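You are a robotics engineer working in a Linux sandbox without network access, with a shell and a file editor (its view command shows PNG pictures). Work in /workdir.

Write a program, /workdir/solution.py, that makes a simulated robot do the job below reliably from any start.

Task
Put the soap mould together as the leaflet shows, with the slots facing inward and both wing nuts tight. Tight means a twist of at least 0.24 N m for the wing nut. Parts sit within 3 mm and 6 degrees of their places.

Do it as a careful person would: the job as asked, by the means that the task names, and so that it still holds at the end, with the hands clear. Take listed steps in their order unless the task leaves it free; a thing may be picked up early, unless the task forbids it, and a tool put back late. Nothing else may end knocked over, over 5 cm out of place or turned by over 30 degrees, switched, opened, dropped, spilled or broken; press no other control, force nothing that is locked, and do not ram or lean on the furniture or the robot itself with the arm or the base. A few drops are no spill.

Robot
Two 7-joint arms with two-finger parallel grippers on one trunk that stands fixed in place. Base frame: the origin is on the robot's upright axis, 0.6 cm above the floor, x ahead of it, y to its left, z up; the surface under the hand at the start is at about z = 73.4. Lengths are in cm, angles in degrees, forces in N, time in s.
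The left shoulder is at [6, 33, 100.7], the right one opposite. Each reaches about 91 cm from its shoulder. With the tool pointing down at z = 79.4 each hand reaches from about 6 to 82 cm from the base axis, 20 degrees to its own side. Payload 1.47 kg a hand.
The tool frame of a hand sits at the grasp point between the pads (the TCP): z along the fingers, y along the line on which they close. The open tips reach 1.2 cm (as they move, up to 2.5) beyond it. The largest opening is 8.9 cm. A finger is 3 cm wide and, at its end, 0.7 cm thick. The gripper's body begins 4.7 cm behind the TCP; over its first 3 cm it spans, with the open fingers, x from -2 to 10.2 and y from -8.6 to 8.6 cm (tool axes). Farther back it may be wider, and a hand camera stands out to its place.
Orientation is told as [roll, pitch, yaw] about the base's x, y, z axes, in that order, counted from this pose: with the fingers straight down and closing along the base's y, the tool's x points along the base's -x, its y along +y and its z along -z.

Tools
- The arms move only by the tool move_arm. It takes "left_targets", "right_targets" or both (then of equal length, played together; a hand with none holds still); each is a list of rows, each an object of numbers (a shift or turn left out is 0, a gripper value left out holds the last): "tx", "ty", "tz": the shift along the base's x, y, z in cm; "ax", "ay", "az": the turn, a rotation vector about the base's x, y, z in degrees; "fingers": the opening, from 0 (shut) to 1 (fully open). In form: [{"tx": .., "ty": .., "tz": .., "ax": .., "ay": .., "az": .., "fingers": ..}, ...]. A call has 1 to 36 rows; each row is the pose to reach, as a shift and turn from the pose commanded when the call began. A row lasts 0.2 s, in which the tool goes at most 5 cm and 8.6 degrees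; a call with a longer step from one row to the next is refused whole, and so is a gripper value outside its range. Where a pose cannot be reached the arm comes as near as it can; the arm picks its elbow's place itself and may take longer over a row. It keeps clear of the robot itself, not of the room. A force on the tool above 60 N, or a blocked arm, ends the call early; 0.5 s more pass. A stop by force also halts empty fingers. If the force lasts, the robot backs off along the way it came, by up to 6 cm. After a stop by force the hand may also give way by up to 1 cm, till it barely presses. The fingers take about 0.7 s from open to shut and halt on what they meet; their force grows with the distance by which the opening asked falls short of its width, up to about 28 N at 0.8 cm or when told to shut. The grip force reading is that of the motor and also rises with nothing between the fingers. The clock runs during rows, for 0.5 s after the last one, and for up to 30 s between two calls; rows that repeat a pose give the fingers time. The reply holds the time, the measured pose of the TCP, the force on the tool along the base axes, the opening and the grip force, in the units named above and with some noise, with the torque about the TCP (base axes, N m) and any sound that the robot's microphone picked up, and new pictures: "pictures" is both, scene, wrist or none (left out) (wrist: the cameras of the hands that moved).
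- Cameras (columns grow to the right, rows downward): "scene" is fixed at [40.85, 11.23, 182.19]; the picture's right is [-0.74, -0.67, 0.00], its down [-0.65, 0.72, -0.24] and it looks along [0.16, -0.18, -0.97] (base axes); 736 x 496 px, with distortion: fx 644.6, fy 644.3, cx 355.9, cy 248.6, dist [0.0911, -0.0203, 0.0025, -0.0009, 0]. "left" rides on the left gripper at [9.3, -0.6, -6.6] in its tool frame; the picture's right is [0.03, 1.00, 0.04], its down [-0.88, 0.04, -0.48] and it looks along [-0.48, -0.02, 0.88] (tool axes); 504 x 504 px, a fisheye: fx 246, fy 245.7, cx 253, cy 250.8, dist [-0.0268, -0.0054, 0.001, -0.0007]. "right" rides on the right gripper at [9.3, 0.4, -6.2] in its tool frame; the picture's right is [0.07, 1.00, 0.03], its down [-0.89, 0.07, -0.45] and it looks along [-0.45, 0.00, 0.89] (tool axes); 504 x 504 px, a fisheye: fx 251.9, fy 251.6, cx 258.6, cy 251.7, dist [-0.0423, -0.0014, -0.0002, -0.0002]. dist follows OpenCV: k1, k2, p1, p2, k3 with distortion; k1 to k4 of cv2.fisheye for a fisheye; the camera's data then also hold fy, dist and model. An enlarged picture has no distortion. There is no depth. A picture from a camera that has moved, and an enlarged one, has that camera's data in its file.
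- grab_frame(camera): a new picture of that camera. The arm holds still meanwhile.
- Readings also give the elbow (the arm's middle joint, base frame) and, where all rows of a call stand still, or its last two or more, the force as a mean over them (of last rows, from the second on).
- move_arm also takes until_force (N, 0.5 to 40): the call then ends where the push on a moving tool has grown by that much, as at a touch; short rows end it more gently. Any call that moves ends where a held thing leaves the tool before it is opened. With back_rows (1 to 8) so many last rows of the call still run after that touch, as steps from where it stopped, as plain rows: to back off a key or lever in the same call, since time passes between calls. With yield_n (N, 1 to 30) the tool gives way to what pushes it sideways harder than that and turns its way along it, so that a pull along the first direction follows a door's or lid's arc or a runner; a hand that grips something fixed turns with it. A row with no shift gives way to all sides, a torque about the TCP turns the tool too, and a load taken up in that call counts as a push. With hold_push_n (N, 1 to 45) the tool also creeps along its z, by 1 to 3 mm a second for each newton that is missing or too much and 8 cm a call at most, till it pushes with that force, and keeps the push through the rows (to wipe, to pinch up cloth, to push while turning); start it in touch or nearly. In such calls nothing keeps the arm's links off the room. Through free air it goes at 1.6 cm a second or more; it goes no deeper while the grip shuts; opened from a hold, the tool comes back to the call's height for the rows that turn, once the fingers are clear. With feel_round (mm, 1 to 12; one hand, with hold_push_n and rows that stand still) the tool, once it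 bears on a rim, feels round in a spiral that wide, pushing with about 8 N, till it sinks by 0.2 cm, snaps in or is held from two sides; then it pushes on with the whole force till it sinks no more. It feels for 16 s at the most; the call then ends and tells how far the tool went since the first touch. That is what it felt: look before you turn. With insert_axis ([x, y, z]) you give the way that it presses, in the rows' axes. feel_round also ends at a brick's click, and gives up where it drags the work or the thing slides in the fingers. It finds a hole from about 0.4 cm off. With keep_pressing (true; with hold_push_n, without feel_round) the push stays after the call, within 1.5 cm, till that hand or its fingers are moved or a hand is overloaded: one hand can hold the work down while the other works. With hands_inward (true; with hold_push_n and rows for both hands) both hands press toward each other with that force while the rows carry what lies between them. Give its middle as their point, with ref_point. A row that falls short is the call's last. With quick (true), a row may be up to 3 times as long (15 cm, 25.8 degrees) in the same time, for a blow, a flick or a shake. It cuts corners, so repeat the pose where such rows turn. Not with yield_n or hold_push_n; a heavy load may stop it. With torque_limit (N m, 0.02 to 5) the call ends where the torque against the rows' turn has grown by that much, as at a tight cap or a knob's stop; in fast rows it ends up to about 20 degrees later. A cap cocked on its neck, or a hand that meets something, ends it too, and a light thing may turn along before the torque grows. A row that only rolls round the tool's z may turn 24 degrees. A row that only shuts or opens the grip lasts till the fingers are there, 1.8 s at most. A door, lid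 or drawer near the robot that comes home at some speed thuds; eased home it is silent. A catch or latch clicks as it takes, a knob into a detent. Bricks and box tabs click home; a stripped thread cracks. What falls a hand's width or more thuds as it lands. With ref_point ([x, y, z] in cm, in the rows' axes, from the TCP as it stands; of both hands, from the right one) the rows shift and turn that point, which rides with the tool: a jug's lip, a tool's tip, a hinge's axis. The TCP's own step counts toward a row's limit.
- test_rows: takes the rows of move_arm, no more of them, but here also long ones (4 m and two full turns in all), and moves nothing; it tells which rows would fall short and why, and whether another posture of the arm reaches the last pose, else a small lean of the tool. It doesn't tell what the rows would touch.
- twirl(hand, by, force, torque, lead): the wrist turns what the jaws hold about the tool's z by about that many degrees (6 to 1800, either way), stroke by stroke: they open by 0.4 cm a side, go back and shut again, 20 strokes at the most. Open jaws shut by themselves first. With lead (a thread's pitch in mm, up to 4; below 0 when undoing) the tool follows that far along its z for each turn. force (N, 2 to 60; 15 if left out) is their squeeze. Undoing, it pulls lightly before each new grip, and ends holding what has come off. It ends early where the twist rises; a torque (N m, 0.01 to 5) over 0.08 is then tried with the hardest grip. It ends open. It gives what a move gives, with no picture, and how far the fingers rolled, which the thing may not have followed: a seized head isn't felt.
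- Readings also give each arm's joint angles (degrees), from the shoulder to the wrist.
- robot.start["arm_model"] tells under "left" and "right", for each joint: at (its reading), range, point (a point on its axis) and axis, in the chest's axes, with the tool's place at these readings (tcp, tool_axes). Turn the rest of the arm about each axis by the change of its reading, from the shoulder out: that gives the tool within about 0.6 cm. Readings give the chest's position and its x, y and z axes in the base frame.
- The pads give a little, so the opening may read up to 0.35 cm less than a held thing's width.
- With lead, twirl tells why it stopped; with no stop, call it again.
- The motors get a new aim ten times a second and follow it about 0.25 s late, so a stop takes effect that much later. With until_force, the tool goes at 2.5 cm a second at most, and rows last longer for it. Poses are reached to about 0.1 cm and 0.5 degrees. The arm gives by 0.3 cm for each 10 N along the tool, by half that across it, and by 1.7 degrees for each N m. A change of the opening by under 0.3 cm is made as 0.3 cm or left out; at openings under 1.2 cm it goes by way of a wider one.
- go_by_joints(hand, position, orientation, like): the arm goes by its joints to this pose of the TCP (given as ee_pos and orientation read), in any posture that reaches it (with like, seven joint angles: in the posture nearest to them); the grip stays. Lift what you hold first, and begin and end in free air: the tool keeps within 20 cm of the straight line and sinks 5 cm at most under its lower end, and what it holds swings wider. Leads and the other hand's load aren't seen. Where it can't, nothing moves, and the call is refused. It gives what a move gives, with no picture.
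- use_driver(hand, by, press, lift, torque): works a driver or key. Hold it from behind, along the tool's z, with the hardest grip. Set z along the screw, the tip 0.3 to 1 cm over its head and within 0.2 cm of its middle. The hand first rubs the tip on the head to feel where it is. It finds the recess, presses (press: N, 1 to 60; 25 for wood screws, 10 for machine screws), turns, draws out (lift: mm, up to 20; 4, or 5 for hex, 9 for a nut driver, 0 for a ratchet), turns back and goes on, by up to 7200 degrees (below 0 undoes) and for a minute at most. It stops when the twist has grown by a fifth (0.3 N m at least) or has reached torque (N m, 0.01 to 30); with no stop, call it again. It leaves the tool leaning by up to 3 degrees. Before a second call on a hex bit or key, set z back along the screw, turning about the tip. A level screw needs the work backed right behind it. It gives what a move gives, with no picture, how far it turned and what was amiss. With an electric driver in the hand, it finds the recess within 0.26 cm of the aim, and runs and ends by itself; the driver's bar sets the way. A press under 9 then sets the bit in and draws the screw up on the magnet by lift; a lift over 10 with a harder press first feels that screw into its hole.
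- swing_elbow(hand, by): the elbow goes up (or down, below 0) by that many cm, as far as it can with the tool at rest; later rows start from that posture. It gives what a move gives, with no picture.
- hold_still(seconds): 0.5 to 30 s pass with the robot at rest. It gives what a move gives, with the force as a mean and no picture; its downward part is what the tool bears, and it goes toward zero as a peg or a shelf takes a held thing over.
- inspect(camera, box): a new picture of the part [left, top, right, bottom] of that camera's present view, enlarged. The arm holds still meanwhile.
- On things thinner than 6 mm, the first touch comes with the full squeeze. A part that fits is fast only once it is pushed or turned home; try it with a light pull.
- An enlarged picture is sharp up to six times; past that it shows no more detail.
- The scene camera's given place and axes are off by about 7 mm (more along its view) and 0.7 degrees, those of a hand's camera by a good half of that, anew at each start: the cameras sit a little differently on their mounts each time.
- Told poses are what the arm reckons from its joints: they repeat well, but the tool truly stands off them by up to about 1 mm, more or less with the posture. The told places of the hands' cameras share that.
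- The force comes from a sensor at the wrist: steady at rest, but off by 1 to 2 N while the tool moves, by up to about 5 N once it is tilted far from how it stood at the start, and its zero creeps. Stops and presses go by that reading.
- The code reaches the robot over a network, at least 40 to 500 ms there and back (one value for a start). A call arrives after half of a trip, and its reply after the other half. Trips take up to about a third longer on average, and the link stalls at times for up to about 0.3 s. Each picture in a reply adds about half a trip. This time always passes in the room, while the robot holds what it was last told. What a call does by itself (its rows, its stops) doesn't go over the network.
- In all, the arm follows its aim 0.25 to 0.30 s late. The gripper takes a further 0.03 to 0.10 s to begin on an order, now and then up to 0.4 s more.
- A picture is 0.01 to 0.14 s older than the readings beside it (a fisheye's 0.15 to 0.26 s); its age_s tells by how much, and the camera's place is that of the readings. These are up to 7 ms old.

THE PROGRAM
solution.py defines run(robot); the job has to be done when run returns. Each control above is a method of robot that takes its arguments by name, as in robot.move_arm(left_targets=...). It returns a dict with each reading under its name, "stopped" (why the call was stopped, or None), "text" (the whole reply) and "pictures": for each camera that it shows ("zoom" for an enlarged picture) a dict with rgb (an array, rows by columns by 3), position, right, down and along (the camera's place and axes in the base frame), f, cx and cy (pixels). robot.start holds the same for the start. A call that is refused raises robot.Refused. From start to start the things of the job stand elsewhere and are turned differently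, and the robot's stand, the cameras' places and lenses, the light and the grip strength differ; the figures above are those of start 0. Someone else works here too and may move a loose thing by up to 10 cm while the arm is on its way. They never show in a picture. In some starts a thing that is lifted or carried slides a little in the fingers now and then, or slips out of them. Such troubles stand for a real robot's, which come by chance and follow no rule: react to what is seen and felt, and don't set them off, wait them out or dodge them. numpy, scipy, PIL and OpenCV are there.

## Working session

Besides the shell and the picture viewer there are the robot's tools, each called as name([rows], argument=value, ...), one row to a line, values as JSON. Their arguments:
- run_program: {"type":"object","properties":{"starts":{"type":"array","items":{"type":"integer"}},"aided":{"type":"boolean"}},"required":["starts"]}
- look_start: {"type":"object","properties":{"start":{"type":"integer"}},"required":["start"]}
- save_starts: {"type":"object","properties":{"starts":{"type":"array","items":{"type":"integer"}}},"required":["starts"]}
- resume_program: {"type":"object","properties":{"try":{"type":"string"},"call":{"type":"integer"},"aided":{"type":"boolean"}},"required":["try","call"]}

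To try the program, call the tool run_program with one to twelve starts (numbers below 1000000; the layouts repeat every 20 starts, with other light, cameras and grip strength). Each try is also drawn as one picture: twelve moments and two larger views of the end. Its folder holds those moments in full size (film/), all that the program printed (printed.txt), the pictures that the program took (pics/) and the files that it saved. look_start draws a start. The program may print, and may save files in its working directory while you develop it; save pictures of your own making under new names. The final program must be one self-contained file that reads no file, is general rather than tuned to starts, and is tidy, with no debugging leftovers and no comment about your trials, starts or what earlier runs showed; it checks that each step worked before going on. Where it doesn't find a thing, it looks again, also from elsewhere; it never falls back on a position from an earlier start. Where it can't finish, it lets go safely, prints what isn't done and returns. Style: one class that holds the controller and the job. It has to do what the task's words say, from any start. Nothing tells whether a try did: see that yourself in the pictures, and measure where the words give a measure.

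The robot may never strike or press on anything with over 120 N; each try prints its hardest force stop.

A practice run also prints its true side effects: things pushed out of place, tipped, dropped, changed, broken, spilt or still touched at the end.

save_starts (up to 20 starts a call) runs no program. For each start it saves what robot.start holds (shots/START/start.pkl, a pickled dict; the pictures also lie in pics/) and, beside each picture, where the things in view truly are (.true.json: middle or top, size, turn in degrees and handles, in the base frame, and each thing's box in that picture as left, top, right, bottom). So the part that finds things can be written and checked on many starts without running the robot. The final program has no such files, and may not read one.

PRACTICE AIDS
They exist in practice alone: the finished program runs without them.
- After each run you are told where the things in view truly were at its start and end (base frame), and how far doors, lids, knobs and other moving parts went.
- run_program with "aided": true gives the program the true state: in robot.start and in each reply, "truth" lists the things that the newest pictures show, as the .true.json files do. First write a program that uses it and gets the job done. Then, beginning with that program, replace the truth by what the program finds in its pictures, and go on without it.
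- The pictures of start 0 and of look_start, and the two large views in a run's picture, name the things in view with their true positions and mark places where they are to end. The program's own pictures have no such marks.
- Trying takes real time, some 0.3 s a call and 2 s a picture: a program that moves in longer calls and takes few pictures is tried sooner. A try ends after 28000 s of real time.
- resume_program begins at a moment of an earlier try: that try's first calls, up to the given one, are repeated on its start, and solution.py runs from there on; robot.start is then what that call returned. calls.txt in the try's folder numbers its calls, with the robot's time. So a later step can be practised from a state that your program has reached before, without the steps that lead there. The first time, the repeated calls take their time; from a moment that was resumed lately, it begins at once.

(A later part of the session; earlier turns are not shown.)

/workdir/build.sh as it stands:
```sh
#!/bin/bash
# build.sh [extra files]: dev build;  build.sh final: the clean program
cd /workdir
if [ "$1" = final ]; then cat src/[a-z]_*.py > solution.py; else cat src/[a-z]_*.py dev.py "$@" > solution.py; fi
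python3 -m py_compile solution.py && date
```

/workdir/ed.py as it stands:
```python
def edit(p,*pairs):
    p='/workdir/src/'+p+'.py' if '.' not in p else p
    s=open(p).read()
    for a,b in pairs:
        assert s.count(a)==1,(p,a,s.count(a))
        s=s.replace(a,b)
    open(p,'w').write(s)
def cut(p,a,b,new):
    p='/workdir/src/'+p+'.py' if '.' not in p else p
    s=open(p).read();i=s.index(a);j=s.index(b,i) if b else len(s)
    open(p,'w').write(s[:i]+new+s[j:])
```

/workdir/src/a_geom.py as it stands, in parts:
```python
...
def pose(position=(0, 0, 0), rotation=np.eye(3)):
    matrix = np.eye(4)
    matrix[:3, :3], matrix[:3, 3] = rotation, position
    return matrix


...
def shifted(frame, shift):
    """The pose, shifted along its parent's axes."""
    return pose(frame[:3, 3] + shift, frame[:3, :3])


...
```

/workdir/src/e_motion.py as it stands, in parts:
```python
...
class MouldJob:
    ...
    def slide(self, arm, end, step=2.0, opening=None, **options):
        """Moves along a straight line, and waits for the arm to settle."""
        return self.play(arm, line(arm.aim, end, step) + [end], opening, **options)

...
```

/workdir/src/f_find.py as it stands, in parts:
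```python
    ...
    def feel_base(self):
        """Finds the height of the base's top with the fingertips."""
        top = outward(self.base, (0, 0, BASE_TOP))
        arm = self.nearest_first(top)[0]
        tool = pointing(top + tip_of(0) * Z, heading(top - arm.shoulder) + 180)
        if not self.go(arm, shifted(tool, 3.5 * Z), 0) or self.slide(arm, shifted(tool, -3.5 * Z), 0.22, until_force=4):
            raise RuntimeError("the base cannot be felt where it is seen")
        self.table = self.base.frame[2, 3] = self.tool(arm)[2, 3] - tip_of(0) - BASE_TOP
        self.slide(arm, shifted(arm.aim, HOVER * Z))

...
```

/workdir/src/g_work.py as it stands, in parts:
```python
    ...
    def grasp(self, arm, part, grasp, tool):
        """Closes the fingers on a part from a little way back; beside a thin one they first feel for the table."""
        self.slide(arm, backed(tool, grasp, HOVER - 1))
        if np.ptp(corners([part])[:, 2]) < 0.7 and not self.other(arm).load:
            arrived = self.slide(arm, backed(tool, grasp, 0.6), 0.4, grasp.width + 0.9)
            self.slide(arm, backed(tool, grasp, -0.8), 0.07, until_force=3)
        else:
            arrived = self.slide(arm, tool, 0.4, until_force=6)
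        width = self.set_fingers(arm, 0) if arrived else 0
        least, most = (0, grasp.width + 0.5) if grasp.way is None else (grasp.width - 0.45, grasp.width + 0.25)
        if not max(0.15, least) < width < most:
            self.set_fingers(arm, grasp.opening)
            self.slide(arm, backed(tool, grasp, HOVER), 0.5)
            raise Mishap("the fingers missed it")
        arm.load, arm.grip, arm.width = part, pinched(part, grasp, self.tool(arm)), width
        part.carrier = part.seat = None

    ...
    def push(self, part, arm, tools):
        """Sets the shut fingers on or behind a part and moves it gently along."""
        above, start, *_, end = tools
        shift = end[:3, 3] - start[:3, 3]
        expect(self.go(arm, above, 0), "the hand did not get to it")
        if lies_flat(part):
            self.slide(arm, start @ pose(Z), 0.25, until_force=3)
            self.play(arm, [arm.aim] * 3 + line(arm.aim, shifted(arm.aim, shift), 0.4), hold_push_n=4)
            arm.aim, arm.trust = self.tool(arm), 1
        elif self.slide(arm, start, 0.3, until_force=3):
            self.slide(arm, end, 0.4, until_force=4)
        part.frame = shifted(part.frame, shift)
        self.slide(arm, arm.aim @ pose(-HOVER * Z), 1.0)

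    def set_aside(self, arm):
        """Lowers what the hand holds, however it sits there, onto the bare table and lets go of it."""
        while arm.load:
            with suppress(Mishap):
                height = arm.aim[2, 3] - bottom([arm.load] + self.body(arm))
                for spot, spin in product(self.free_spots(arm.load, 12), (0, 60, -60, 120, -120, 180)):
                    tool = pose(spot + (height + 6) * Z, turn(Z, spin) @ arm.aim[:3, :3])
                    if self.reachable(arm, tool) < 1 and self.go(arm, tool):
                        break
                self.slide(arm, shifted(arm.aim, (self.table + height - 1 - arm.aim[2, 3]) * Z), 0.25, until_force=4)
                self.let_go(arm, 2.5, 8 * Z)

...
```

```bash
cd /workdir && grep -B1 -A6 "^ *feel_base(" runs/033_start132/log.txt | cut -c1-600; for r in runs/032_* runs/033_*; do grep -A4 "^ *feel_base(" $r/log.txt | grep "play short" | sed 's/  */ /g' | sed 's/.*> \[/[/' | cut -c1-24; done | tr '\n' ' '; ls runs/033_start132; sed -n 50,56p runs/033_start132/calls.txt | cut -c1-300
```

```text
   find_base -> True base<[36.33 -4.82 73.23][-0.2  0.1 85.9]> 0.950
   feel_base() t=75 call=48 cpu=2
     ! 53 stopped in row 16 (right hand): the force on the tool passed its limit at 60 N (the readings are from after the stop); the commanded pose is now the measured one stops so far: 1, the hardest at 60 N | stopped in row 16 (right hand): the force on the tool passed its limit at 60 N (the readings are from after the stop); the commanded pose is now the measured one
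     play short <[36.32 -4.81 74.24][   0.     0.  -137.1]> at <[36.34 -4.73 78.15][   0.    -0.2 -137.1]> [-0.6  0.   1.7] [ 26.   10.2  16.5 140.3  -5.7  30.2   4.2]
     ! 54 None stops so far: 1, the hardest at 60 N
   feel_base -> None base<[36.33 -4.82 73.52][-0.2  0.1 85.9]>
   calibrate() t=100 call=54 cpu=2
     ! 55 None stops so far: 1, the hardest at 60 N
[ 0. -0.4 0.6] [ 21.6 30 [-0.6 -0.4 0.9] [ 25.3 2 [ 0.3 -0.2 0. ] [ 12.6 8 [0.5 0.1 0.1] [ 23.4 26. [-0.3 0.2 0.7] [ 28.3 18 [-1.2 0.6 3.7] [ 27.2 20 [-0.3 -0.4 1.2] [ 22.9 2 [-0.1 0.1 0.3] [ 22.9 10 [-0.1 0. 1. ] [ 23.9 19. [-2.2 0.9 5.6] [ 22.6 12 [0.4 0.2 0.7] [ 10.8 19. [0.1 0. 0.2] [25.9 35.8  [0.1 0.1 0.4] [ 28.6 0.8 [-0.2 -0.2 0.7] [ 26.5 9 [-0.5 -0.1 0.2] [ 23. 18 [ 0. -0.1 0.3] [ 20. 34. [-0.7 -0.5 1. ] [ 24.6 1 [0.2 0.1 0.4] [ 23.7 12. [-0.5 0.8 1.7] [ 23.8 28 [-0.6 0.3 1.1] [22.2 34. [0.1 0.3 0.3] [ 24.7 0.4 [-0.6 0. 1.7] [ 26. 10.2 [ 0.2 -0.2 0.1] [ 11.2 1 [0.2 0.1 0.2] [ 10.6 34. calls.txt
dump.pkl
film
film.png
log.txt
pics
printed.txt
solution.py
state_110.pkl
state_139.pkl
state_168.pkl
state_199.pkl
state_226.pkl
state_253.pkl
state_281.pkl
state_308.pkl
state_350.pkl
state_378.pkl
state_422.pkl
state_483.pkl
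state_647.pkl
state_657.pkl
50 82.2 s swing_elbow
51 90.2 s move_arm
52 93.7 s move_arm
53 97.8 s move_arm
54 99.5 s move_arm
55 106.8 s move_arm
56 108.1 s swing_elbow
```

```bash
cd /workdir && python3 - <<'E'
from ed import *
edit('f_find',("shifted(tool, -3.5 * Z), 0.22, until_force=4)","shifted(tool, -3.5 * Z), 0.1, until_force=4)"))
edit('g_work',("arrived = self.slide(arm, tool, 0.4, until_force=6)","arrived = self.slide(arm, tool, 0.3, until_force=6)"),
 ("self.slide(arm, start @ pose(Z), 0.25, until_force=3)","self.slide(arm, start @ pose(Z), 0.15, until_force=3)"),
 ("arm.aim[2, 3]) * Z), 0.25, until_force=4)","arm.aim[2, 3]) * Z), 0.15, until_force=4)"))
E
./build.sh; cat src/a_geom.py src/d_arm.py
```

```text
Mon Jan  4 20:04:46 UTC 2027
"""Puts the soap mould together: boards, end boards, dividers, yokes and wing nuts, in the leaflet's order.

Things are found by fitting the edges of their models to pictures from the hand cameras.
Lengths are in cm and angles in degrees.
"""
from contextlib import contextmanager, suppress
from functools import lru_cache
from itertools import islice, product
from types import SimpleNamespace as Record

import cv2
import numpy as np
from scipy.ndimage import gaussian_filter1d, maximum_filter
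from scipy.spatial import ConvexHull
from scipy.spatial.transform import Rotation

X, Y, Z = np.eye(3)
DOWN = np.diag([-1.0, 1.0, -1.0])
DRAW = np.random.default_rng(0)


# ---------------------------------------------------------------- poses

def turn(axis, degrees=1.0):
    """Rotation matrix about a unit axis, or by a rotation vector."""
    return cv2.Rodrigues(np.radians(np.asarray(axis, float) * degrees))[0]


def rotvec(rotation):
    return Rotation.from_matrix(rotation).as_rotvec(degrees=True)


def pose(position=(0, 0, 0), rotation=np.eye(3)):
    matrix = np.eye(4)
    matrix[:3, :3], matrix[:3, 3] = rotation, position
    return matrix


def inverse(frame):
    return pose(-frame[:3, :3].T @ frame[:3, 3], frame[:3, :3].T)


def carry(frame, points):
    """Points of a frame in its parent's axes."""
    return np.asarray(points, float) @ frame[:3, :3].T + frame[:3, 3]


def shifted(frame, shift):
    """The pose, shifted along its parent's axes."""
    return pose(frame[:3, 3] + shift, frame[:3, :3])


def nudged(frame, step):
    """The pose after a step (shift and rotation vector) in its own axes."""
    return frame @ pose(step[:3], turn(step[3:]))


def between(one, other, share):
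    """The pose so far along the way from one pose to the other."""
    step = inverse(one) @ other
    return nudged(one, share * np.r_[step[:3, 3], rotvec(step[:3, :3])])


def gap(one, other):
    """Distance and angle between two poses."""
    cosine = (np.trace(one[:3, :3].T @ other[:3, :3]) - 1) / 2
    return norm(one[:3, 3] - other[:3, 3]), np.degrees(np.arccos(np.clip(cosine, -1, 1)))


def norm(vectors):
    return np.sqrt(np.square(vectors).sum(-1))


def unit(vectors):
    return vectors / np.maximum(norm(vectors), 1e-12)[..., None]


def heading(vectors):
    return np.degrees(np.arctan2(vectors[..., 1], vectors[..., 0]))


def angle(one, other):
    return np.degrees(np.arccos(np.clip(unit(one) @ unit(other), -1, 1)))


def swing(one, other):
    """The shortest rotation vector that takes one direction to the other."""
    return unit(np.cross(one, other)) * angle(one, other)


def footprint(frame):
    """The pose's place and turn as seen from above."""
    return pose((*frame[:2, 3], 0), turn(Z, heading(frame[:3, 0])))


def wrapped(degrees):
    return (degrees + 180) % 360 - 180


def without(things, *left_out):
    return [thing for thing in things if not any(thing is other for other in left_out)]


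# ---------------------------------------------------------------- the arm

FULL_OPENING, PAD_HALF = 8.87, 1.5
UPPER_ARM, FOREARM, FOREARM_DIP, WRIST_OFFSET, HAND_LENGTH, LINK_RADIUS = 29.8, 35.1, 12.75, 7.6, 24.7, 6.0
STRETCH, ROLL_RANGE = 64.2, 166.0


def tip_of(opening):
    """How far the fingertips reach beyond the TCP."""
    return np.sqrt(5.5 ** 2 - (opening / 2 - 0.9) ** 2) - 3.0


def gripper(tool, opening):
    """The two fingers, the palm and the cuff with the camera."""
    finger = pose((0, opening / 2, tip_of(opening)))
    return [make_thing("finger", tool @ finger), make_thing("finger", tool @ pose(rotation=turn(Z, 180)) @ finger),
            make_thing("palm", tool), make_thing("cuff", tool)]


def pointing(position, yaw, lean=np.zeros(3)):
    """A tool pose: fingers down, turned about the vertical, then leaned by a level rotation vector."""
    return pose(position, turn(lean) @ turn(Z, yaw) @ DOWN)


def yaw_and_lean(tool):
    lean = swing(-Z, tool[:3, 2])
    return heading(-turn(-lean) @ tool[:3, 0]), lean


def posture(shoulder, tool):
    """About how the arm stands, elbow up, for a tool pose."""
    fingers = tool[:3, 2]
    wrist = flange = tool[:3, 3] - HAND_LENGTH * fingers
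    for _ in range(4):
        reach = wrist - shoulder
        stretch, side = norm(reach), unit(np.array([-reach[1], reach[0], 0]))
        bend = np.degrees(np.arccos(min(1, (FOREARM ** 2 + stretch ** 2 - UPPER_ARM ** 2) / (2 * FOREARM * stretch))))
        forearm = turn(side, bend + FOREARM_DIP) @ reach / stretch
        offset = unit(forearm - (forearm @ fingers) * fingers)
        wrist = flange - WRIST_OFFSET * offset
    elbow = wrist - FOREARM * turn(side, -FOREARM_DIP) @ forearm
    return Record(stretch=norm(wrist - shoulder), links=np.linspace(wrist, elbow, 6), flex=angle(forearm, fingers),
                  roll=heading(offset @ tool[:3, :3]), outward=np.array([side[1], -side[0], 0]))


def limbs(shoulder, tool, opening):
    """The gripper and the forearm."""
    wrist, *_, elbow = posture(shoulder, tool).links
    return gripper(tool, opening) + [make_thing("forearm", pose(wrist, turn(swing(Z, elbow - wrist))))]


def in_reach(stand):
    return 22 < stand.stretch < STRETCH + 0.1 and 12 < stand.flex < 150 and abs(stand.roll) < ROLL_RANGE


def drawn_in(shoulder, tool):
    """The tool pose, brought toward the shoulder as far as it is out of reach."""
    for _ in range(4):
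        stand = posture(shoulder, tool)
        if stand.stretch <= STRETCH:
            break
        tool = shifted(tool, -1.1 * (stand.stretch - STRETCH) * stand.outward)
    return tool


def line(start, end, step=4.0, swivel=7.0):
    """Poses along the straight way to a pose, without the first."""
    distance, degrees = gap(start, end)
    count = int(max(distance / step, degrees / swivel)) + 1
    return [between(start, end, k / count) for k in range(1, count + 1)]


def arc(start, end, laps, bow):
    """Poses along a way that bows out by a vector and turns the short way round, or by so many laps more."""
    (yaw, lean), (last_yaw, last_lean) = yaw_and_lean(start), yaw_and_lean(end)
    sweep, shift = wrapped(last_yaw - yaw) + 360 * laps, end[:3, 3] - start[:3, 3]
    count = int(max((norm(shift) + 4 * norm(bow)) / 4.0, np.hypot(sweep, norm(last_lean - lean)) / 6.5)) + 1
    shares = np.cumsum(np.r_[0.3, 0.7, np.ones(count - 1), 0.7, 0.3]) / (count + 1)
    return [pointing(start[:3, 3] + s * shift + 4 * s * (1 - s) * bow, yaw + s * sweep, lean + s * (last_lean - lean))
            for s in shares]


def rows_for(start, tools):
    """The rows of move_arm for as many of these poses as fit into one call."""
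    steps = np.array([np.r_[tool[:3, 3] - start[:3, 3], rotvec(tool[:3, :3] @ start[:3, :3].T)] for tool in tools[:36]])
    jumps = np.flatnonzero(norm(np.diff(steps[:, 3:], axis=0)) > 30)
    return [dict(zip(("tx", "ty", "tz", "ax", "ay", "az"), step))
            for step in steps[:jumps[0] + 1 if len(jumps) else None].tolist()]


# ---------------------------------------------------------------- grasps and seats

# Ways to hold each part, the best first: the axis that the fingers close along, the width there,
# how far below the point held the pads reach, how far the hand may lean, and the points to hold.
HOLDS = {
    "board": [(Y, 1.2, 1.2, 60, [(x, 0, z) for z in (4.7, 1.2) for x in (0, -2.5, 2.5, -4.5, 4.5)]),
              (Z, BOARD_HEIGHT, 0.5, 20, [(x, 0, BOARD_HEIGHT / 2) for x in (-2.9, 2.9, -8.5, 8.5)])],
    "end board": [(X, 1.0, 0.7, 60, [(0, y, z) for z in (4.35, 0.65, 2.5) for y in (0, -2.15, 2.15)]),
                  (Y, 6.2, 0.6, 60, [(0, 0, z) for z in (2.5, 4.0, 1.0)]),
                  (Z, 5.0, 0.6, 30, [(0, y, 2.5) for y in (0, -2, 2)])],
    "divider": [(X, 0.3, 0.7, 60, [(0, 0, 6.0), (0, 0, 0.8)] + [(0, y, z) for z in (0.8, 2.5, 4.2) for y in both(2.3)]),
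                (Y, 6.2, 0.6, 0, [(0, 0, z) for z in (2.5, 1.2, 3.8)]),
                (Z, 6.8, 0.6, 0, [(0, 0, 3.4)])],
    "yoke": [(X, 2.2, 0.5, 60, [(0, y, 1.9) for y in (0, -1, 1)] + [(0, y, 0.7) for y in both(4.5)]),
             (Z, YOKE_HEIGHT, 0.7, 40, [(0, y, YOKE_HEIGHT / 2) for y in both(4.5)])],
    "wing nut": [(X, 3.74, 1.1, 60, [(0, 0, 1.7)]), (Y, 1.55, 0.3, 20, [(0, 0, 0.5)]),
                 (Z, 2.15, 0.6, 10, [(0, 0, 1.08)])],
}
# Each part's seats in the base's axes, in the leaflet's order, and the height over them at which it enters.
SEATS = {
    "board": [pose((0, s * GROOVE_Y, GROOVE_FLOOR), turn(Z, 90 + 90 * s)) for s in (-1, 1)],
    "end board": [pose((x, 0, BASE_TOP)) for x in both(END_X)],
    "divider": [pose((x, 0, BASE_TOP)) for x in (0, *both(DIVIDER_X))],
    "yoke": [pose((x, 0, BOARD_TOP - YOKE_FEET)) for x in both(STUD_X)],
    "wing nut": [pose((x, 0, BOARD_TOP - YOKE_FEET + YOKE_HEIGHT)) for x in both(STUD_X)],
}
# The slots of each rack, in its axes, with the parts that stand in them at first.
RACKS = {
    "board rack": [("board", (0, y, 0.8)) for y in both(2.8)],
    "plate rack": [("end board" if abs(x) == 8 else "divider", (x, 0, 0.6)) for x in (-8, 8, -4, 0, 4)],
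}
PLATES, ON_STUDS = ("end board", "divider"), ("yoke", "wing nut")
ENTRY = {"board": 0.8, "end board": 5.1, "divider": 5.1, "yoke": 2.4, "wing nut": 1.3}
DEEP_ENOUGH = {"board": 0.3, "end board": 0.8, "divider": 0.8, "yoke": 0.5, "wing nut": 0.85}
SPINS = {"board": (0,), "end board": (0, 180), "divider": (0, 180), "yoke": (0, 180), "wing nut": range(0, 360, 30)}
STANDING_TILTS = {"wing nut": (0, -10, 10, -20, 20), "divider": ()}

# The ways in which a loose part can rest on the table, with the turn after which it looks the same.
RESTS = {
    "board": [(np.eye(3), 180), (turn(X, 90), 180), (turn(X, -90), 180)],
    "end board": [(np.eye(3), 180), (turn(Y, 90), 180), (turn(X, 90), 180)],
    "divider": [(np.eye(3), 180), (turn(Y, 90), 360)],
    "yoke": [(np.eye(3), 180), (turn(Y, 90), 360), (turn(Y, 180), 180)],
    "wing nut": [(turn(X, 90), 360), (turn(X, 118), 360), (np.eye(3), 180), (turn(X, 180), 180)],
}


def likeliest_way_up(seen, before):
    """Boards look the same upside down: the step, if any, to the likelier of a sighted one's two poses."""
    likelihood = 2 * seen.frame[2, 2] + seen.frame[:3, 0] @ before.frame[:3, 0]
    flipped = seen.kind in ("board", "end board") and likelihood < 0
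    return pose(seen.shape.high[2] * seen.scale * Z, turn(Y, 180)) if flipped else pose()


def tilts_of(kind):
    """Rotations, evenly spread, for all the ways in which a part can be propped up that look different."""
    if kind == "board":
        return [turn(Y, pitch) @ turn(X, roll) for pitch in range(0, 26, 5) for roll in range(-90, 90, 18)]
    spiral = np.arange(80) + 0.5
    xs = spiral / len(spiral)
    ups = np.c_[xs, np.sqrt(1 - xs ** 2) * np.cos(2.4 * spiral), np.sqrt(1 - xs ** 2) * np.sin(2.4 * spiral)]
    return [turn(swing(up, Z)) for up in np.r_[np.eye(3), ups] if kind != "end board" or up[2] >= 0]


def look_alikes(part):
    """Copies of a plate, turned in its plane or tilted about its top, which share much of its outline."""
    if part.kind not in PLATES:
        return []
    normal, top = part.frame[:3, 0], max(corners([part]), key=lambda corner: corner[2])
    turns = ([(middle(part), turn(normal, degrees)) for degrees in range(30, 360, 30)]
             + [(top, turn(np.cross(normal, Z) * degrees)) for degrees in both(25) + both(50)])
    return [moved(part, pose(pivot, rotation) @ pose(-pivot) @ part.frame) for pivot, rotation in turns]


def pad_axes(closing, lean):
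    """The most upright direction in the pads' plane, and the axes of a tool that leans so far from it."""
    up = unit(Z - closing[2] * closing)
    fingers = turn(closing, lean) @ -up
    return up, np.c_[np.cross(closing, fingers), closing, fingers]


def make_grasp(part, anchor, tip, axes, back, width, play, way, cost):
    """A grasp of a point of a part. The fingers come from the direction back, wider by the play, and end at tip."""
    tool = pose(tip - tip_of(width) * axes[:, 2], axes)
    return Record(tool=tool, grip=inverse(tool) @ part.frame, width=width, opening=min(FULL_OPENING, width + play),
                  axis=axes[:, 1] @ part.frame[:3, :3], point=inward(part, anchor), back=back @ axes, way=way,
                  cost=cost + (angle(axes[:, 2], -Z) / 35) ** 2)


def grasps(part, floor):
    """The grasps that take a part, where it lies, in one of its proper ways."""
    for way, (axis, width, bite, most, points) in enumerate(HOLDS[part.kind]):
        if abs(part.frame[2, :3] @ axis) > 0.8:
            continue
        for (rank, point), side, lean in product(enumerate(points), (1, -1), range(-most, most + 1, 10)):
            anchor, (up, axes) = outward(part, point), pad_axes(side * part.frame[:3, :3] @ axis, lean)
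            if reaches(part, np.array([anchor + 2.6 * up]), 0):
                continue
            edge = axes[:, 0] if axes[:, 0] @ up >= 0 else -axes[:, 0]
            below = min(bite, max(anchor[2] - floor - 0.22, 0.7 * (anchor[2] - floor)))
            slope = max(np.tan(np.radians(abs(lean))), 1e-6)
            chord = min(below / slope, 2 * PAD_HALF * np.hypot(1, slope) - below * slope) - below * slope
            tip = anchor - below * up - chord / 2 * unit(edge - (edge @ up) * up) + PAD_HALF * edge
            cost = 0.6 * way + 0.15 * ((rank + 1) // 2)
            yield make_grasp(part, anchor, tip, axes, up, width * part.scale, 1.65, way, cost)


def rough_grasps(part, floor):
    """Pinches of a part near its middle, from any side, drawn at random; the part may turn between the pads."""
    points = outward(part, np.vstack([part.shape.skin, filling_of(part.kind)]))
    balanced = points[norm(points - middle(part)) < 6]
    for _ in range(4000):
        axis = DRAW.choice(part.frame[:3, :3].T) * DRAW.choice(both(1)) * [1, 1, DRAW.choice((0, 0.5, 1))]
        closing = unit(unit(axis) + DRAW.normal(0, DRAW.choice((0.01, 0.2, 0.6)), 3))
        up, axes = pad_axes(closing, DRAW.choice((0, 30, 80)) * DRAW.uniform(-1, 1))
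        tip = DRAW.choice(balanced) + axes @ DRAW.uniform((-1.2, 0, 0), (1.2, 0, 1.5))
        tip += max(0, floor + 0.2 + np.abs(axes[2, :2]) @ (PAD_HALF, 1) - tip[2]) * Z
        local = (points - tip) @ axes
        inside = np.minimum(PAD_HALF - np.abs(local[:, 0]), -local[:, 2])
        held, passed = local[inside > 0.25], local[inside > -0.25]
        if abs(closing[2]) < 0.8 and len(held) and max(0.25, np.ptp(passed[:, 1]) - 0.35) < np.ptp(held[:, 1]) < 7.8:
            anchor, play = tip + axes @ (held.min(0) + held.max(0)) / 2, DRAW.choice((0.9, 2.0))
            squareness = np.abs(closing @ part.frame[:3, :3]).max()
            cost = 0.2 * norm(anchor - middle(part)) + 5 * (1 - squareness) + 1 / play + 0.5 / inside.max()
            tip, back = tip + closing * (closing @ (anchor - tip)), DRAW.choice([up, -axes[:, 2]])
            yield make_grasp(part, anchor, tip, axes, back, np.ptp(held[:, 1]), play, None, cost)


def lies_flat(part):
    return part.kind in PLATES and abs(part.frame[2, 0]) > 0.8


def pushing_poses(part, way):
    """Random poses from which the shut fingers move a part along a way: on a flat plate, or else behind it."""
    for spread in np.linspace(0, 1, 30 if lies_flat(part) else 300) ** 0.5:
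        tip, lean = middle(part) + spread * DRAW.uniform(-1.3, 1.3, 3), spread * DRAW.uniform(-45, 45, 3) * [1, 1, 0]
        yaw = heading(way) + 30 * DRAW.integers(12)
        tool = pointing(tip, yaw, lean / 3 if lies_flat(part) else lean) @ pose(-tip_of(0) * Z)
        tool = shifted(tool, (bottom([part]) + 0.3 - bottom(gripper(tool, 0))) * Z)
        tools = [shifted(tool, distance * (Z if lies_flat(part) else -way)) for distance in np.arange(0, 9, 0.3)]
        free = (tool for tool in tools if not any(touches(limb, part, 0.25) for limb in gripper(tool, 0)))
        yield from (tool for tool in islice(free, 1) if tool is not tools[0])


def backed(tool, grasp, distance):
    """The tool's pose so far back along the way by which it comes to a grasp."""
    return tool @ pose(distance * grasp.back)


def go_together(one, other):
    """Whether two hands can have these grasps of a part at the same time."""
    hands = [gripper(inverse(grasp.grip), grasp.opening) for grasp in (one, other)]
    return not any(touches(a, b, 1.0 if a.kind == b.kind == "finger" else 2.5) for a, b in product(*hands))


def meetings(giving, taking, side, table):
    """Poses of a part in free air before the robot at which two hands, the giver from that side, have these grips."""
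    first, second = inverse(giving), inverse(taking)
    across = carry(first, -HAND_LENGTH * Z) - carry(second, -HAND_LENGTH * Z)
    squared = pose(rotation=turn(swing(across, side * Y))) @ pose(-(first[:3, 3] + second[:3, 3]) / 2)
    return [pose((x, 0, table + 24), turn(X, bank) @ turn(Y, spin)) @ squared
            for x, bank, spin in product((42, 50), (0, -20, 20), range(0, 360, 15))]


def pinched(part, grasp, tool):
    """A part's pose in the tool's axes once the pads have squared and centred it."""
    grip = inverse(tool) @ part.frame
    point = carry(grip, grasp.point * part.scale)
    rotation = turn(swing(grip[:3, :3] @ grasp.axis, Y)) @ grip[:3, :3]
    return pose(point * [1, 0, 1] - rotation @ grasp.point * part.scale, rotation)


def strain(stand):
    """A cost for postures near the ends of the arm's range."""
    excesses = (stand.stretch - 56) / 8, (abs(stand.roll) - 130) / 30, (35 - stand.flex) / 15
    return sum(max(0, excess) ** 2 for excess in excesses)
```

run_program(starts=[132,120,121,122,123,124,125,126,127,128,129,130])

```text
start 132: the program ran to its end; ended at 1403 s after 654 calls; force stops 0; side effects: none; picture: runs/034_start132/film.png
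truly, at the start (base frame, cm): mould base middle [36.0, -4.5, 78.2], turned 86.0 degrees; slotted board middle [47.5, -4.9, 77.1], turned -91.0 degrees; end board middle [50.3, 31.3, 76.5], turned 72.0 degrees; wooden yoke middle [56.4, -41.7, 74.7], turned -139.0 degrees; slotted board middle [52.9, -4.9, 77.1], turned -91.0 degrees; end board middle [45.6, 16.8, 76.5], turned 72.0 degrees; wooden yoke middle [54.1, -28.2, 74.7], turned 17.0 degrees; white divider middle [49.1, 27.7, 77.4], turned 72.0 degrees; white divider middle [48.0, 24.1, 77.4], turned -108.0 degrees; white divider middle [46.8, 20.4, 77.4], turned 72.0 degrees; wing nut middle [39.2, -26.8, 74.3], turned 117.0 degrees; wing nut middle [46.3, -43.3, 74.3], turned -136.0 degrees; board rack middle [50.2, -4.9, 74.7], turned -91.0 degrees; divider rack middle [48.0, 24.1, 74.7], turned -108.0 degrees; leaflet middle [77.0, 1.9, 87.4], turned -89.0 degrees
truly, at the end (base frame, cm): mould base middle [36.1, -4.5, 78.2], turned 85.0 degrees; slotted board middle [33.0, -4.2, 77.6], turned -95.0 degrees; end board middle [37.1, 6.8, 78.0], turned 86.0 degrees; wooden yoke middle [35.1, -17.7, 80.4], turned -95.0 degrees; slotted board middle [39.3, -4.7, 77.6], turned 85.0 degrees; end board middle [35.3, -15.8, 78.0], turned 86.0 degrees; wooden yoke middle [37.3, 8.7, 80.4], turned 86.0 degrees; white divider middle [36.6, 1.0, 78.9], turned 85.0 degrees; white divider middle [35.7, -10.0, 78.9], turned -95.0 degrees; white divider middle [36.2, -4.5, 78.9], turned 86.0 degrees; wing nut middle [37.2, 8.7, 82.6], turned 25.0 degrees; wing nut middle [35.0, -17.8, 82.6], turned -105.0 degrees; divider rack middle [48.0, 24.0, 74.7], turned -108.0 degrees
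The mould is put together and both wing nuts are tight.

start 120: the program ran to its end; ended at 1463 s after 675 calls; force stops 0; side effects: none; picture: runs/034_start120/film.png
truly, at the start (base frame, cm): mould base middle [53.0, -5.7, 78.3], turned -105.0 degrees; slotted board middle [66.4, -1.3, 77.2], turned -102.0 degrees; end board middle [60.7, 32.2, 76.5], turned 88.0 degrees; wooden yoke middle [60.8, -30.0, 74.6], turned 154.0 degrees; slotted board middle [71.9, -2.5, 77.2], turned -102.0 degrees; end board middle [60.0, 16.3, 76.5], turned 88.0 degrees; wooden yoke middle [71.9, -24.3, 74.6], turned -180.0 degrees; white divider middle [60.5, 28.2, 77.4], turned 88.0 degrees; white divider middle [60.3, 24.2, 77.4], turned 88.0 degrees; white divider middle [60.2, 20.3, 77.4], turned 88.0 degrees; wing nut middle [70.5, -41.4, 74.2], turned 58.0 degrees; wing nut middle [55.5, -27.7, 74.2], turned -12.0 degrees; board rack middle [69.1, -1.9, 74.6], turned -102.0 degrees; divider rack middle [60.3, 24.2, 74.6], turned -92.0 degrees
truly, at the end (base frame, cm): mould base middle [53.0, -5.7, 78.3], turned -105.0 degrees; slotted board middle [49.8, -4.8, 77.7], turned -105.0 degrees; end board middle [49.9, -17.2, 78.1], turned 75.0 degrees; wooden yoke middle [49.4, -19.1, 80.6], turned 75.0 degrees; slotted board middle [56.2, -6.6, 77.7], turned 75.0 degrees; end board middle [56.1, 5.7, 78.1], turned 75.0 degrees; wooden yoke middle [56.6, 7.7, 80.6], turned -105.0 degrees; white divider middle [51.5, -11.3, 79.0], turned 74.0 degrees; white divider middle [54.6, -0.1, 79.0], turned 75.0 degrees; white divider middle [53.0, -5.7, 79.0], turned 75.0 degrees; wing nut middle [56.7, 7.7, 82.9], turned -112.0 degrees; wing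 nut middle [49.4, -19.1, 82.9], turned 78.0 degrees
board: it slipped out of the fingers
The mould is put together and both wing nuts are tight.

start 121: the program ran to its end; ended at 1345 s after 649 calls; force stops 0; side effects: none; picture: runs/034_start121/film.png
truly, at the start (base frame, cm): mould base middle [51.7, -4.6, 79.0], turned 103.0 degrees; slotted board middle [64.0, -3.0, 77.8], turned -89.0 degrees; end board middle [64.0, 31.7, 77.2], turned 131.0 degrees; wooden yoke middle [59.0, -37.5, 75.3], turned -25.0 degrees; slotted board middle [69.6, -2.9, 77.8], turned -89.0 degrees; end board middle [74.3, 19.7, 77.2], turned 131.0 degrees; wooden yoke middle [67.5, -46.9, 75.3], turned -77.0 degrees; white divider middle [66.6, 28.7, 78.1], turned 131.0 degrees; white divider middle [69.2, 25.7, 78.1], turned 131.0 degrees; white divider middle [71.7, 22.7, 78.1], turned 131.0 degrees; wing nut middle [39.7, -22.6, 74.9], turned -18.0 degrees; wing nut middle [45.6, -33.2, 74.9], turned -28.0 degrees; board rack middle [66.8, -2.9, 75.3], turned -89.0 degrees; divider rack middle [69.2, 25.7, 75.3], turned -49.0 degrees
truly, at the end (base frame, cm): mould base middle [51.7, -4.5, 79.0], turned 103.0 degrees; slotted board middle [48.5, -5.2, 78.3], turned -77.0 degrees; end board middle [49.2, 7.1, 78.8], turned 103.0 degrees; wooden yoke middle [54.7, -17.9, 81.2], turned -77.0 degrees; slotted board middle [54.9, -3.7, 78.3], turned 103.0 degrees; end board middle [54.3, -15.9, 78.8], turned 103.0 degrees; wooden yoke middle [48.7, 9.0, 81.2], turned -77.0 degrees; white divider middle [51.7, -4.4, 79.6], turned 103.0 degrees; white divider middle [50.5, 1.1, 79.6], turned 103.0 degrees; white divider middle [53.0, -10.1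, 79.6], turned 103.0 degrees; wing nut middle [54.7, -18.0, 83.5], turned -31.0 degrees; wing nut middle [48.6, 9.0, 83.5], turned 1.0 degrees
The mould is put together and both wing nuts are tight.

start 122: the program ran to its end; ended at 1571 s after 668 calls; force stops 0; side effects: none; picture: runs/034_start122/film.png
truly, at the start (base frame, cm): mould base middle [45.1, 21.8, 78.9], turned 88.0 degrees; slotted board middle [61.2, 9.0, 77.8], turned -83.0 degrees; end board middle [60.2, 51.9, 77.2], turned 105.0 degrees; wooden yoke middle [70.8, -10.3, 75.4], turned 163.0 degrees; slotted board middle [66.4, 9.6, 77.8], turned -83.0 degrees; end board middle [64.0, 37.4, 77.2], turned 105.0 degrees; wooden yoke middle [53.2, -9.8, 75.4], turned 53.0 degrees; white divider middle [61.1, 48.3, 78.1], turned 105.0 degrees; white divider middle [62.1, 44.6, 78.1], turned -76.0 degrees; white divider middle [63.1, 41.0, 78.1], turned 105.0 degrees; wing nut middle [43.7, 0.1, 75.0], turned -63.0 degrees; wing nut middle [45.3, -17.1, 75.0], turned -166.0 degrees; divider rack middle [62.1, 44.6, 75.4], turned -75.0 degrees; board rack middle [63.8, 9.3, 75.4], turned -83.0 degrees
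truly, at the end (base frame, cm): mould base middle [45.0, 21.4, 78.9], turned 87.0 degrees; slotted board middle [41.9, 21.5, 78.3], turned -93.0 degrees; end board middle [44.5, 10.1, 78.7], turned 87.0 degrees; wooden yoke middle [45.7, 34.5, 81.1], turned 88.0 degrees; slotted board middle [48.2, 21.2, 78.3], turned 87.0 degrees; end board middle [45.5, 32.6, 78.7], turned 87.0 degrees; wooden yoke middle [44.5, 8.3, 81.1], turned 87.0 degrees; white divider middle [45.1, 21.3, 79.6], turned 87.0 degrees; white divider middle [44.8, 15.9, 79.6], turned -93.0 degrees; white divider middle [45.4, 26.9, 79.6], turned 87.0 degrees; wing nut middle [44.4, 8.3, 83.2], turned -1.0 degrees; wing nut middle [45.7, 34.6, 83.2], turned 147.0 degrees; divider rack middle [62.1, 44.6, 75.4], turned -75.0 degrees
The mould is put together and both wing nuts are tight.

start 123: the program ran to its end; ended at 1471 s after 762 calls; force stops 0; side effects: none; picture: runs/034_start123/film.png
truly, at the start (base frame, cm): mould base middle [51.3, 7.2, 78.1], turned 105.0 degrees; slotted board middle [66.0, -2.1, 77.0], turned -105.0 degrees; end board middle [71.1, 34.3, 76.3], turned 92.0 degrees; wooden yoke middle [59.7, -24.1, 74.4], turned 48.0 degrees; slotted board middle [71.3, -3.5, 77.0], turned -105.0 degrees; end board middle [71.8, 18.4, 76.3], turned 92.0 degrees; wooden yoke middle [43.6, -33.3, 74.4], turned -86.0 degrees; white divider middle [71.3, 30.3, 77.2], turned 92.0 degrees; white divider middle [71.5, 26.3, 77.2], turned 92.0 degrees; white divider middle [71.6, 22.4, 77.2], turned 92.0 degrees; wing nut middle [71.9, -28.0, 74.0], turned -146.0 degrees; wing nut middle [48.0, -26.9, 74.0], turned -31.0 degrees
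truly, at the end (base frame, cm): mould base middle [51.2, 7.3, 78.1], turned 104.0 degrees; slotted board middle [48.0, 6.5, 77.5], turned -76.0 degrees; end board middle [54.1, -4.2, 77.9], turned 104.0 degrees; wooden yoke middle [47.8, 20.8, 80.4], turned 104.0 degrees; slotted board middle [54.4, 8.1, 77.5], turned 104.0 degrees; end board middle [48.4, 18.8, 77.9], turned 104.0 degrees; wooden yoke middle [54.6, -6.1, 80.4], turned -76.0 degrees; white divider middle [51.2, 7.3, 78.8], turned 104.0 degrees; white divider middle [52.6, 1.7, 78.8], turned 104.0 degrees; white divider middle [49.8, 12.9, 78.8], turned 104.0 degrees; wing nut middle [54.5, -6.1, 82.6], turned -15.0 degrees; wing nut middle [47.8, 20.8, 82.6], turned -142.0 degrees
yoke: it slipped out of the fingers
wing nut: it slipped out of the fingers
wing nut: it slipped out of the fingers
The mould is put together and both wing nuts are tight.

start 124: the program ran to its end; ended at 1262 s after 687 calls; force stops 0; side effects: none; picture: runs/034_start124/film.png
truly, at the start (base frame, cm): mould base middle [43.9, -3.3, 79.4], turned -100.0 degrees; slotted board middle [53.9, -4.8, 78.3], turned -95.0 degrees; end board middle [57.1, 35.4, 77.6], turned 75.0 degrees; wooden yoke middle [47.4, -28.7, 75.8], turned 99.0 degrees; slotted board middle [59.4, -5.3, 78.3], turned -95.0 degrees; end board middle [53.0, 20.3, 77.6], turned 75.0 degrees; wooden yoke middle [29.4, -20.2, 75.8], turned 100.0 degrees; white divider middle [56.1, 31.6, 78.5], turned -106.0 degrees; white divider middle [55.0, 27.9, 78.5], turned 75.0 degrees; white divider middle [54.0, 24.1, 78.5], turned 75.0 degrees; wing nut middle [28.1, -34.6, 75.4], turned 70.0 degrees; wing nut middle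 [61.5, -31.7, 75.4], turned 171.0 degrees; board rack middle [56.6, -5.1, 75.8], turned -95.0 degrees; divider rack middle [55.0, 27.9, 75.8], turned -105.0 degrees
truly, at the end (base frame, cm): mould base middle [44.1, -3.3, 79.4], turned -100.0 degrees; slotted board middle [40.9, -2.7, 78.8], turned -100.0 degrees; end board middle [46.2, 8.3, 79.2], turned 80.0 degrees; wooden yoke middle [46.7, 10.2, 81.6], turned 80.0 degrees; slotted board middle [47.4, -3.9, 78.8], turned 80.0 degrees; end board middle [42.0, -14.8, 79.2], turned 80.0 degrees; wooden yoke middle [41.7, -16.7, 81.6], turned 80.0 degrees; white divider middle [45.2, 2.2, 80.1], turned 80.0 degrees; white divider middle [43.1, -8.9, 80.1], turned 80.0 degrees; white divider middle [44.2, -3.4, 80.1], turned 80.0 degrees; wing nut middle [41.7, -16.8, 83.9], turned 49.0 degrees; wing nut middle [46.6, 10.2, 83.9], turned -131.0 degrees; divider rack middle [55.0, 27.9, 75.8], turned -105.0 degrees
divider: it slipped out of the fingers
The mould is put together and both wing nuts are tight.

start 125: the program ran to its end; ended at 1330 s after 637 calls; force stops 0; side effects: none; picture: runs/034_start125/film.png
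truly, at the start (base frame, cm): mould base middle [46.7, 5.4, 78.7], turned -70.0 degrees; slotted board middle [64.3, 10.6, 77.5], turned -83.0 degrees; end board middle [50.8, 43.5, 76.9], turned 90.0 degrees; wooden yoke middle [46.4, -24.1, 75.0], turned -90.0 degrees; slotted board middle [69.7, 11.3, 77.5], turned -83.0 degrees; end board middle [50.7, 27.6, 76.9], turned 90.0 degrees; wooden yoke middle [64.6, -19.9, 75.0], turned 172.0 degrees; white divider middle [50.8, 39.5, 77.8], turned 90.0 degrees; white divider middle [50.8, 35.6, 77.8], turned 90.0 degrees; white divider middle [50.8, 31.6, 77.8], turned 90.0 degrees; wing nut middle [44.4, -31.3, 74.6], turned 44.0 degrees; wing nut middle [61.6, -9.4, 74.6], turned 25.0 degrees; divider rack middle [50.8, 35.6, 75.0], turned -90.0 degrees; board rack middle [67.0, 10.9, 75.0], turned -83.0 degrees
truly, at the end (base frame, cm): mould base middle [46.8, 5.4, 78.7], turned -71.0 degrees; slotted board middle [43.8, 4.2, 78.0], turned -70.0 degrees; end board middle [50.8, -5.8, 78.5], turned 109.0 degrees; wooden yoke middle [51.5, -7.6, 80.9], turned -71.0 degrees; slotted board middle [50.0, 6.5, 78.0], turned 109.0 degrees; end board middle [43.0, 16.5, 78.5], turned 109.0 degrees; wooden yoke middle [42.3, 18.4, 80.9], turned 110.0 degrees; white divider middle [45.0, 10.8, 79.4], turned 109.0 degrees; white divider middle [48.8, 0.0, 79.4], turned 109.0 degrees; white divider middle [46.9, 5.4, 79.4], turned 109.0 degrees; wing nut middle [51.5, -7.7, 83.2], turned -145.0 degrees; wing nut middle [42.2, 18.4, 83.2], turned 179.0 degrees; divider rack middle [50.8, 35.6, 75.0], turned -90.0 degrees
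The mould is put together and both wing nuts are tight.

start 126: the program ran to its end; ended at 1556 s after 776 calls; force stops 0; side effects: none; picture: runs/034_start126/film.png
truly, at the start (base frame, cm): mould base middle [46.7, -4.5, 79.0], turned -93.0 degrees; slotted board middle [62.9, -4.9, 77.9], turned -84.0 degrees; end board middle [62.5, 30.3, 77.3], turned 99.0 degrees; wooden yoke middle [47.7, -31.4, 75.5], turned 153.0 degrees; slotted board middle [68.1, -2.9, 77.9], turned -84.0 degrees; end board middle [64.8, 15.5, 77.3], turned 99.0 degrees; wooden yoke middle [56.5, -27.4, 75.5], turned 32.0 degrees; white divider middle [63.1, 26.6, 78.1], turned 99.0 degrees; white divider middle [63.6, 22.9, 78.1], turned 99.0 degrees; white divider middle [64.2, 19.2, 78.1], turned 99.0 degrees; wing nut middle [74.6, -24.8, 75.1], turned -16.0 degrees; wing nut middle [40.2, -38.0, 75.1], turned -48.0 degrees; divider rack middle [63.6, 22.9, 75.5], turned -81.0 degrees; board rack middle [65.5, -4.6, 75.5], turned -84.0 degrees
truly, at the end (base frame, cm): mould base middle [46.4, -4.3, 79.0], turned -93.0 degrees; slotted board middle [43.3, -4.1, 78.3], turned -93.0 degrees; end board middle [47.0, 6.9, 78.8], turned 87.0 degrees; wooden yoke middle [47.2, 8.8, 81.1], turned 87.0 degrees; slotted board middle [49.6, -4.4, 78.3], turned 87.0 degrees; end board middle [45.8, -15.5, 78.8], turned 87.0 degrees; wooden yoke middle [45.8, -17.3, 81.1], turned 87.0 degrees; white divider middle [46.5, -4.3, 79.6], turned 87.0 degrees; white divider middle [46.2, -9.7, 79.6], turned 87.0 degrees; white divider middle [46.8, 1.1, 79.6], turned 87.0 degrees; wing nut middle [45.7, -17.4, 83.2], turned 172.0 degrees; wing nut middle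 [47.1, 8.8, 83.2], turned 87.0 degrees
yoke: it slipped out of the fingers
yoke: it slipped out of the fingers
wing nut: it is not where it was
The mould is put together and both wing nuts are tight.

start 127: the program ran to its end; ended at 1105 s after 623 calls; force stops 0; side effects: none; picture: runs/034_start127/film.png
truly, at the start (base frame, cm): mould base middle [40.7, -9.5, 78.8], turned -92.0 degrees; slotted board middle [55.3, 0.7, 77.7], turned -85.0 degrees; end board middle [43.2, 28.3, 77.0], turned 88.0 degrees; wooden yoke middle [46.3, -53.8, 75.2], turned 77.0 degrees; slotted board middle [60.7, 1.1, 77.7], turned -85.0 degrees; end board middle [42.7, 12.8, 77.0], turned 88.0 degrees; wooden yoke middle [62.1, -33.5, 75.2], turned 6.0 degrees; white divider middle [43.1, 24.4, 77.9], turned 88.0 degrees; white divider middle [42.9, 20.5, 77.9], turned 88.0 degrees; white divider middle [42.8, 16.7, 77.9], turned 88.0 degrees; wing nut middle [29.8, -33.2, 74.8], turned -163.0 degrees; wing nut middle [58.4, -49.2, 74.8], turned -7.0 degrees; divider rack middle [42.9, 20.5, 75.2], turned -92.0 degrees; board rack middle [58.0, 0.9, 75.2], turned -85.0 degrees; leaflet middle [77.1, -5.2, 87.7], turned -86.0 degrees
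truly, at the end (base frame, cm): mould base middle [40.7, -9.0, 78.8], turned -92.0 degrees; slotted board middle [37.5, -8.9, 78.2], turned -92.0 degrees; end board middle [40.3, -20.6, 78.6], turned 88.0 degrees; wooden yoke middle [40.2, -22.5, 81.0], turned 88.0 degrees; slotted board middle [44.0, -9.2, 78.2], turned 88.0 degrees; end board middle [41.1, 2.6, 78.6], turned 88.0 degrees; wooden yoke middle [41.3, 4.5, 81.0], turned 88.0 degrees; white divider middle [40.9, -3.5, 79.5], turned 88.0 degrees; white divider middle [40.5, -14.7, 79.5], turned 88.0 degrees; white divider middle [40.7, -9.1, 79.5], turned 88.0 degrees; wing nut middle [41.3, 4.5, 83.2], turned 155.0 degrees; wing nut middle [40.2, -22.6, 83.2], turned -51.0 degrees; divider rack middle [42.9, 20.5, 75.2], turned -92.0 degrees
The mould is put together and both wing nuts are tight.

start 128: the program ran to its end; ended at 1245 s after 654 calls; force stops 0; side effects: none; picture: runs/034_start128/film.png
truly, at the start (base frame, cm): mould base middle [44.2, 3.6, 79.3], turned -74.0 degrees; slotted board middle [64.0, 0.0, 78.2], turned -91.0 degrees; end board middle [61.0, 40.7, 77.5], turned 89.0 degrees; wooden yoke middle [39.7, -26.3, 75.7], turned 175.0 degrees; slotted board middle [69.5, -0.1, 78.2], turned -91.0 degrees; end board middle [60.7, 25.0, 77.5], turned 89.0 degrees; wooden yoke middle [68.6, -25.7, 75.7], turned -101.0 degrees; white divider middle [60.9, 36.8, 78.4], turned 89.0 degrees; white divider middle [60.9, 32.9, 78.4], turned 89.0 degrees; white divider middle [60.8, 28.9, 78.4], turned 89.0 degrees; wing nut middle [53.3, -29.9, 75.3], turned 158.0 degrees; wing nut middle [71.8, -35.2, 75.3], turned -88.0 degrees
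truly, at the end (base frame, cm): mould base middle [44.5, 3.7, 79.3], turned -74.0 degrees; slotted board middle [41.3, 2.8, 78.7], turned -74.0 degrees; end board middle [41.2, 15.0, 79.1], turned 106.0 degrees; wooden yoke middle [48.3, -9.5, 81.6], turned 106.0 degrees; slotted board middle [47.7, 4.6, 78.7], turned 106.0 degrees; end board middle [47.8, -7.7, 79.1], turned 106.0 degrees; wooden yoke middle [40.7, 16.9, 81.6], turned -74.0 degrees; white divider middle [42.9, 9.1, 80.0], turned 106.0 degrees; white divider middle [46.2, -1.8, 80.0], turned 106.0 degrees; white divider middle [44.5, 3.6, 80.0], turned 106.0 degrees; wing nut middle [48.3, -9.5, 83.8], turned 155.0 degrees; wing nut middle [40.6, 16.9, 83.8], turned -41.0 degrees; divider rack middle [60.9, 32.9, 75.7], turned -91.0 degrees
The mould is put together and both wing nuts are tight.

start 129: the program ran to its end; ended at 1178 s after 626 calls; force stops 0; side effects: none; picture: runs/034_start129/film.png
truly, at the start (base frame, cm): mould base middle [41.1, 7.5, 78.7], turned -84.0 degrees; slotted board middle [54.2, -0.1, 77.5], turned -87.0 degrees; end board middle [56.9, 40.4, 76.9], turned 89.0 degrees; wooden yoke middle [35.9, -16.0, 75.0], turned -68.0 degrees; slotted board middle [59.7, 1.1, 77.5], turned -88.0 degrees; end board middle [56.6, 24.5, 76.9], turned 89.0 degrees; wooden yoke middle [58.8, -33.1, 75.0], turned 168.0 degrees; white divider middle [56.8, 36.4, 77.8], turned 89.0 degrees; white divider middle [56.8, 32.4, 77.8], turned 89.0 degrees; white divider middle [56.7, 28.4, 77.8], turned 89.0 degrees; wing nut middle [46.6, -25.4, 74.6], turned 62.0 degrees; wing nut middle [52.9, -23.8, 74.6], turned -4.0 degrees; divider rack middle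 [56.8, 32.4, 75.0], turned -91.0 degrees; board rack middle [57.0, 0.0, 75.0], turned -87.0 degrees
truly, at the end (base frame, cm): mould base middle [41.2, 7.6, 78.7], turned -84.0 degrees; slotted board middle [37.9, 7.3, 78.0], turned -84.0 degrees; end board middle [40.0, 19.5, 78.5], turned 96.0 degrees; wooden yoke middle [42.5, -6.2, 80.9], turned -85.0 degrees; slotted board middle [44.5, 8.0, 78.0], turned 96.0 degrees; end board middle [42.3, -4.2, 78.5], turned 96.0 degrees; wooden yoke middle [39.8, 21.4, 80.9], turned 96.0 degrees; white divider middle [40.7, 13.4, 79.4], turned 96.0 degrees; white divider middle [41.8, 1.9, 79.4], turned 96.0 degrees; white divider middle [41.2, 7.6, 79.4], turned 96.0 degrees; wing nut middle [42.5, -6.3, 83.2], turned 10.0 degrees; wing nut middle [39.8, 21.5, 83.2], turned -26.0 degrees; divider rack middle [56.8, 32.4, 75.0], turned -91.0 degrees
The mould is put together and both wing nuts are tight.

start 130: the program ran to its end; ended at 1196 s after 638 calls; force stops 0; side effects: none; picture: runs/034_start130/film.png
truly, at the start (base frame, cm): mould base middle [50.9, 14.9, 79.1], turned -68.0 degrees; slotted board middle [65.0, 18.5, 77.9], turned -75.0 degrees; end board middle [51.8, 54.7, 77.3], turned 102.0 degrees; wooden yoke middle [74.6, -3.7, 75.4], turned 69.0 degrees; slotted board middle [70.2, 20.7, 77.9], turned -74.0 degrees; end board middle [55.0, 39.2, 77.3], turned 102.0 degrees; wooden yoke middle [69.7, -11.4, 75.4], turned -119.0 degrees; white divider middle [52.6, 50.9, 78.2], turned 101.0 degrees; white divider middle [53.4, 47.0, 78.2], turned 102.0 degrees; white divider middle [54.2, 43.1, 78.2], turned 102.0 degrees; wing nut middle [58.2, -5.0, 75.0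], turned 177.0 degrees; wing nut middle [53.4, -23.6, 75.0], turned -38.0 degrees; divider rack middle [53.4, 47.0, 75.4], turned -78.0 degrees
truly, at the end (base frame, cm): mould base middle [51.0, 14.9, 79.1], turned -69.0 degrees; slotted board middle [48.0, 13.6, 78.4], turned -69.0 degrees; end board middle [55.3, 3.8, 78.9], turned 111.0 degrees; wooden yoke middle [46.1, 27.8, 81.3], turned 111.0 degrees; slotted board middle [54.2, 16.1, 78.4], turned 111.0 degrees; end board middle [46.7, 25.9, 78.9], turned 111.0 degrees; wooden yoke middle [56.1, 2.0, 81.3], turned -69.0 degrees; white divider middle [51.1, 14.8, 79.8], turned 111.0 degrees; white divider middle [53.1, 9.5, 79.8], turned 111.0 degrees; white divider middle [49.0, 20.2, 79.8], turned 111.0 degrees; wing nut middle [46.0, 27.8, 83.6], turned 48.0 degrees; wing nut middle [56.0, 1.9, 83.6], turned 111.0 degrees; divider rack middle [53.4, 47.0, 75.4], turned -78.0 degrees
The mould is put together and both wing nuts are tight.
```

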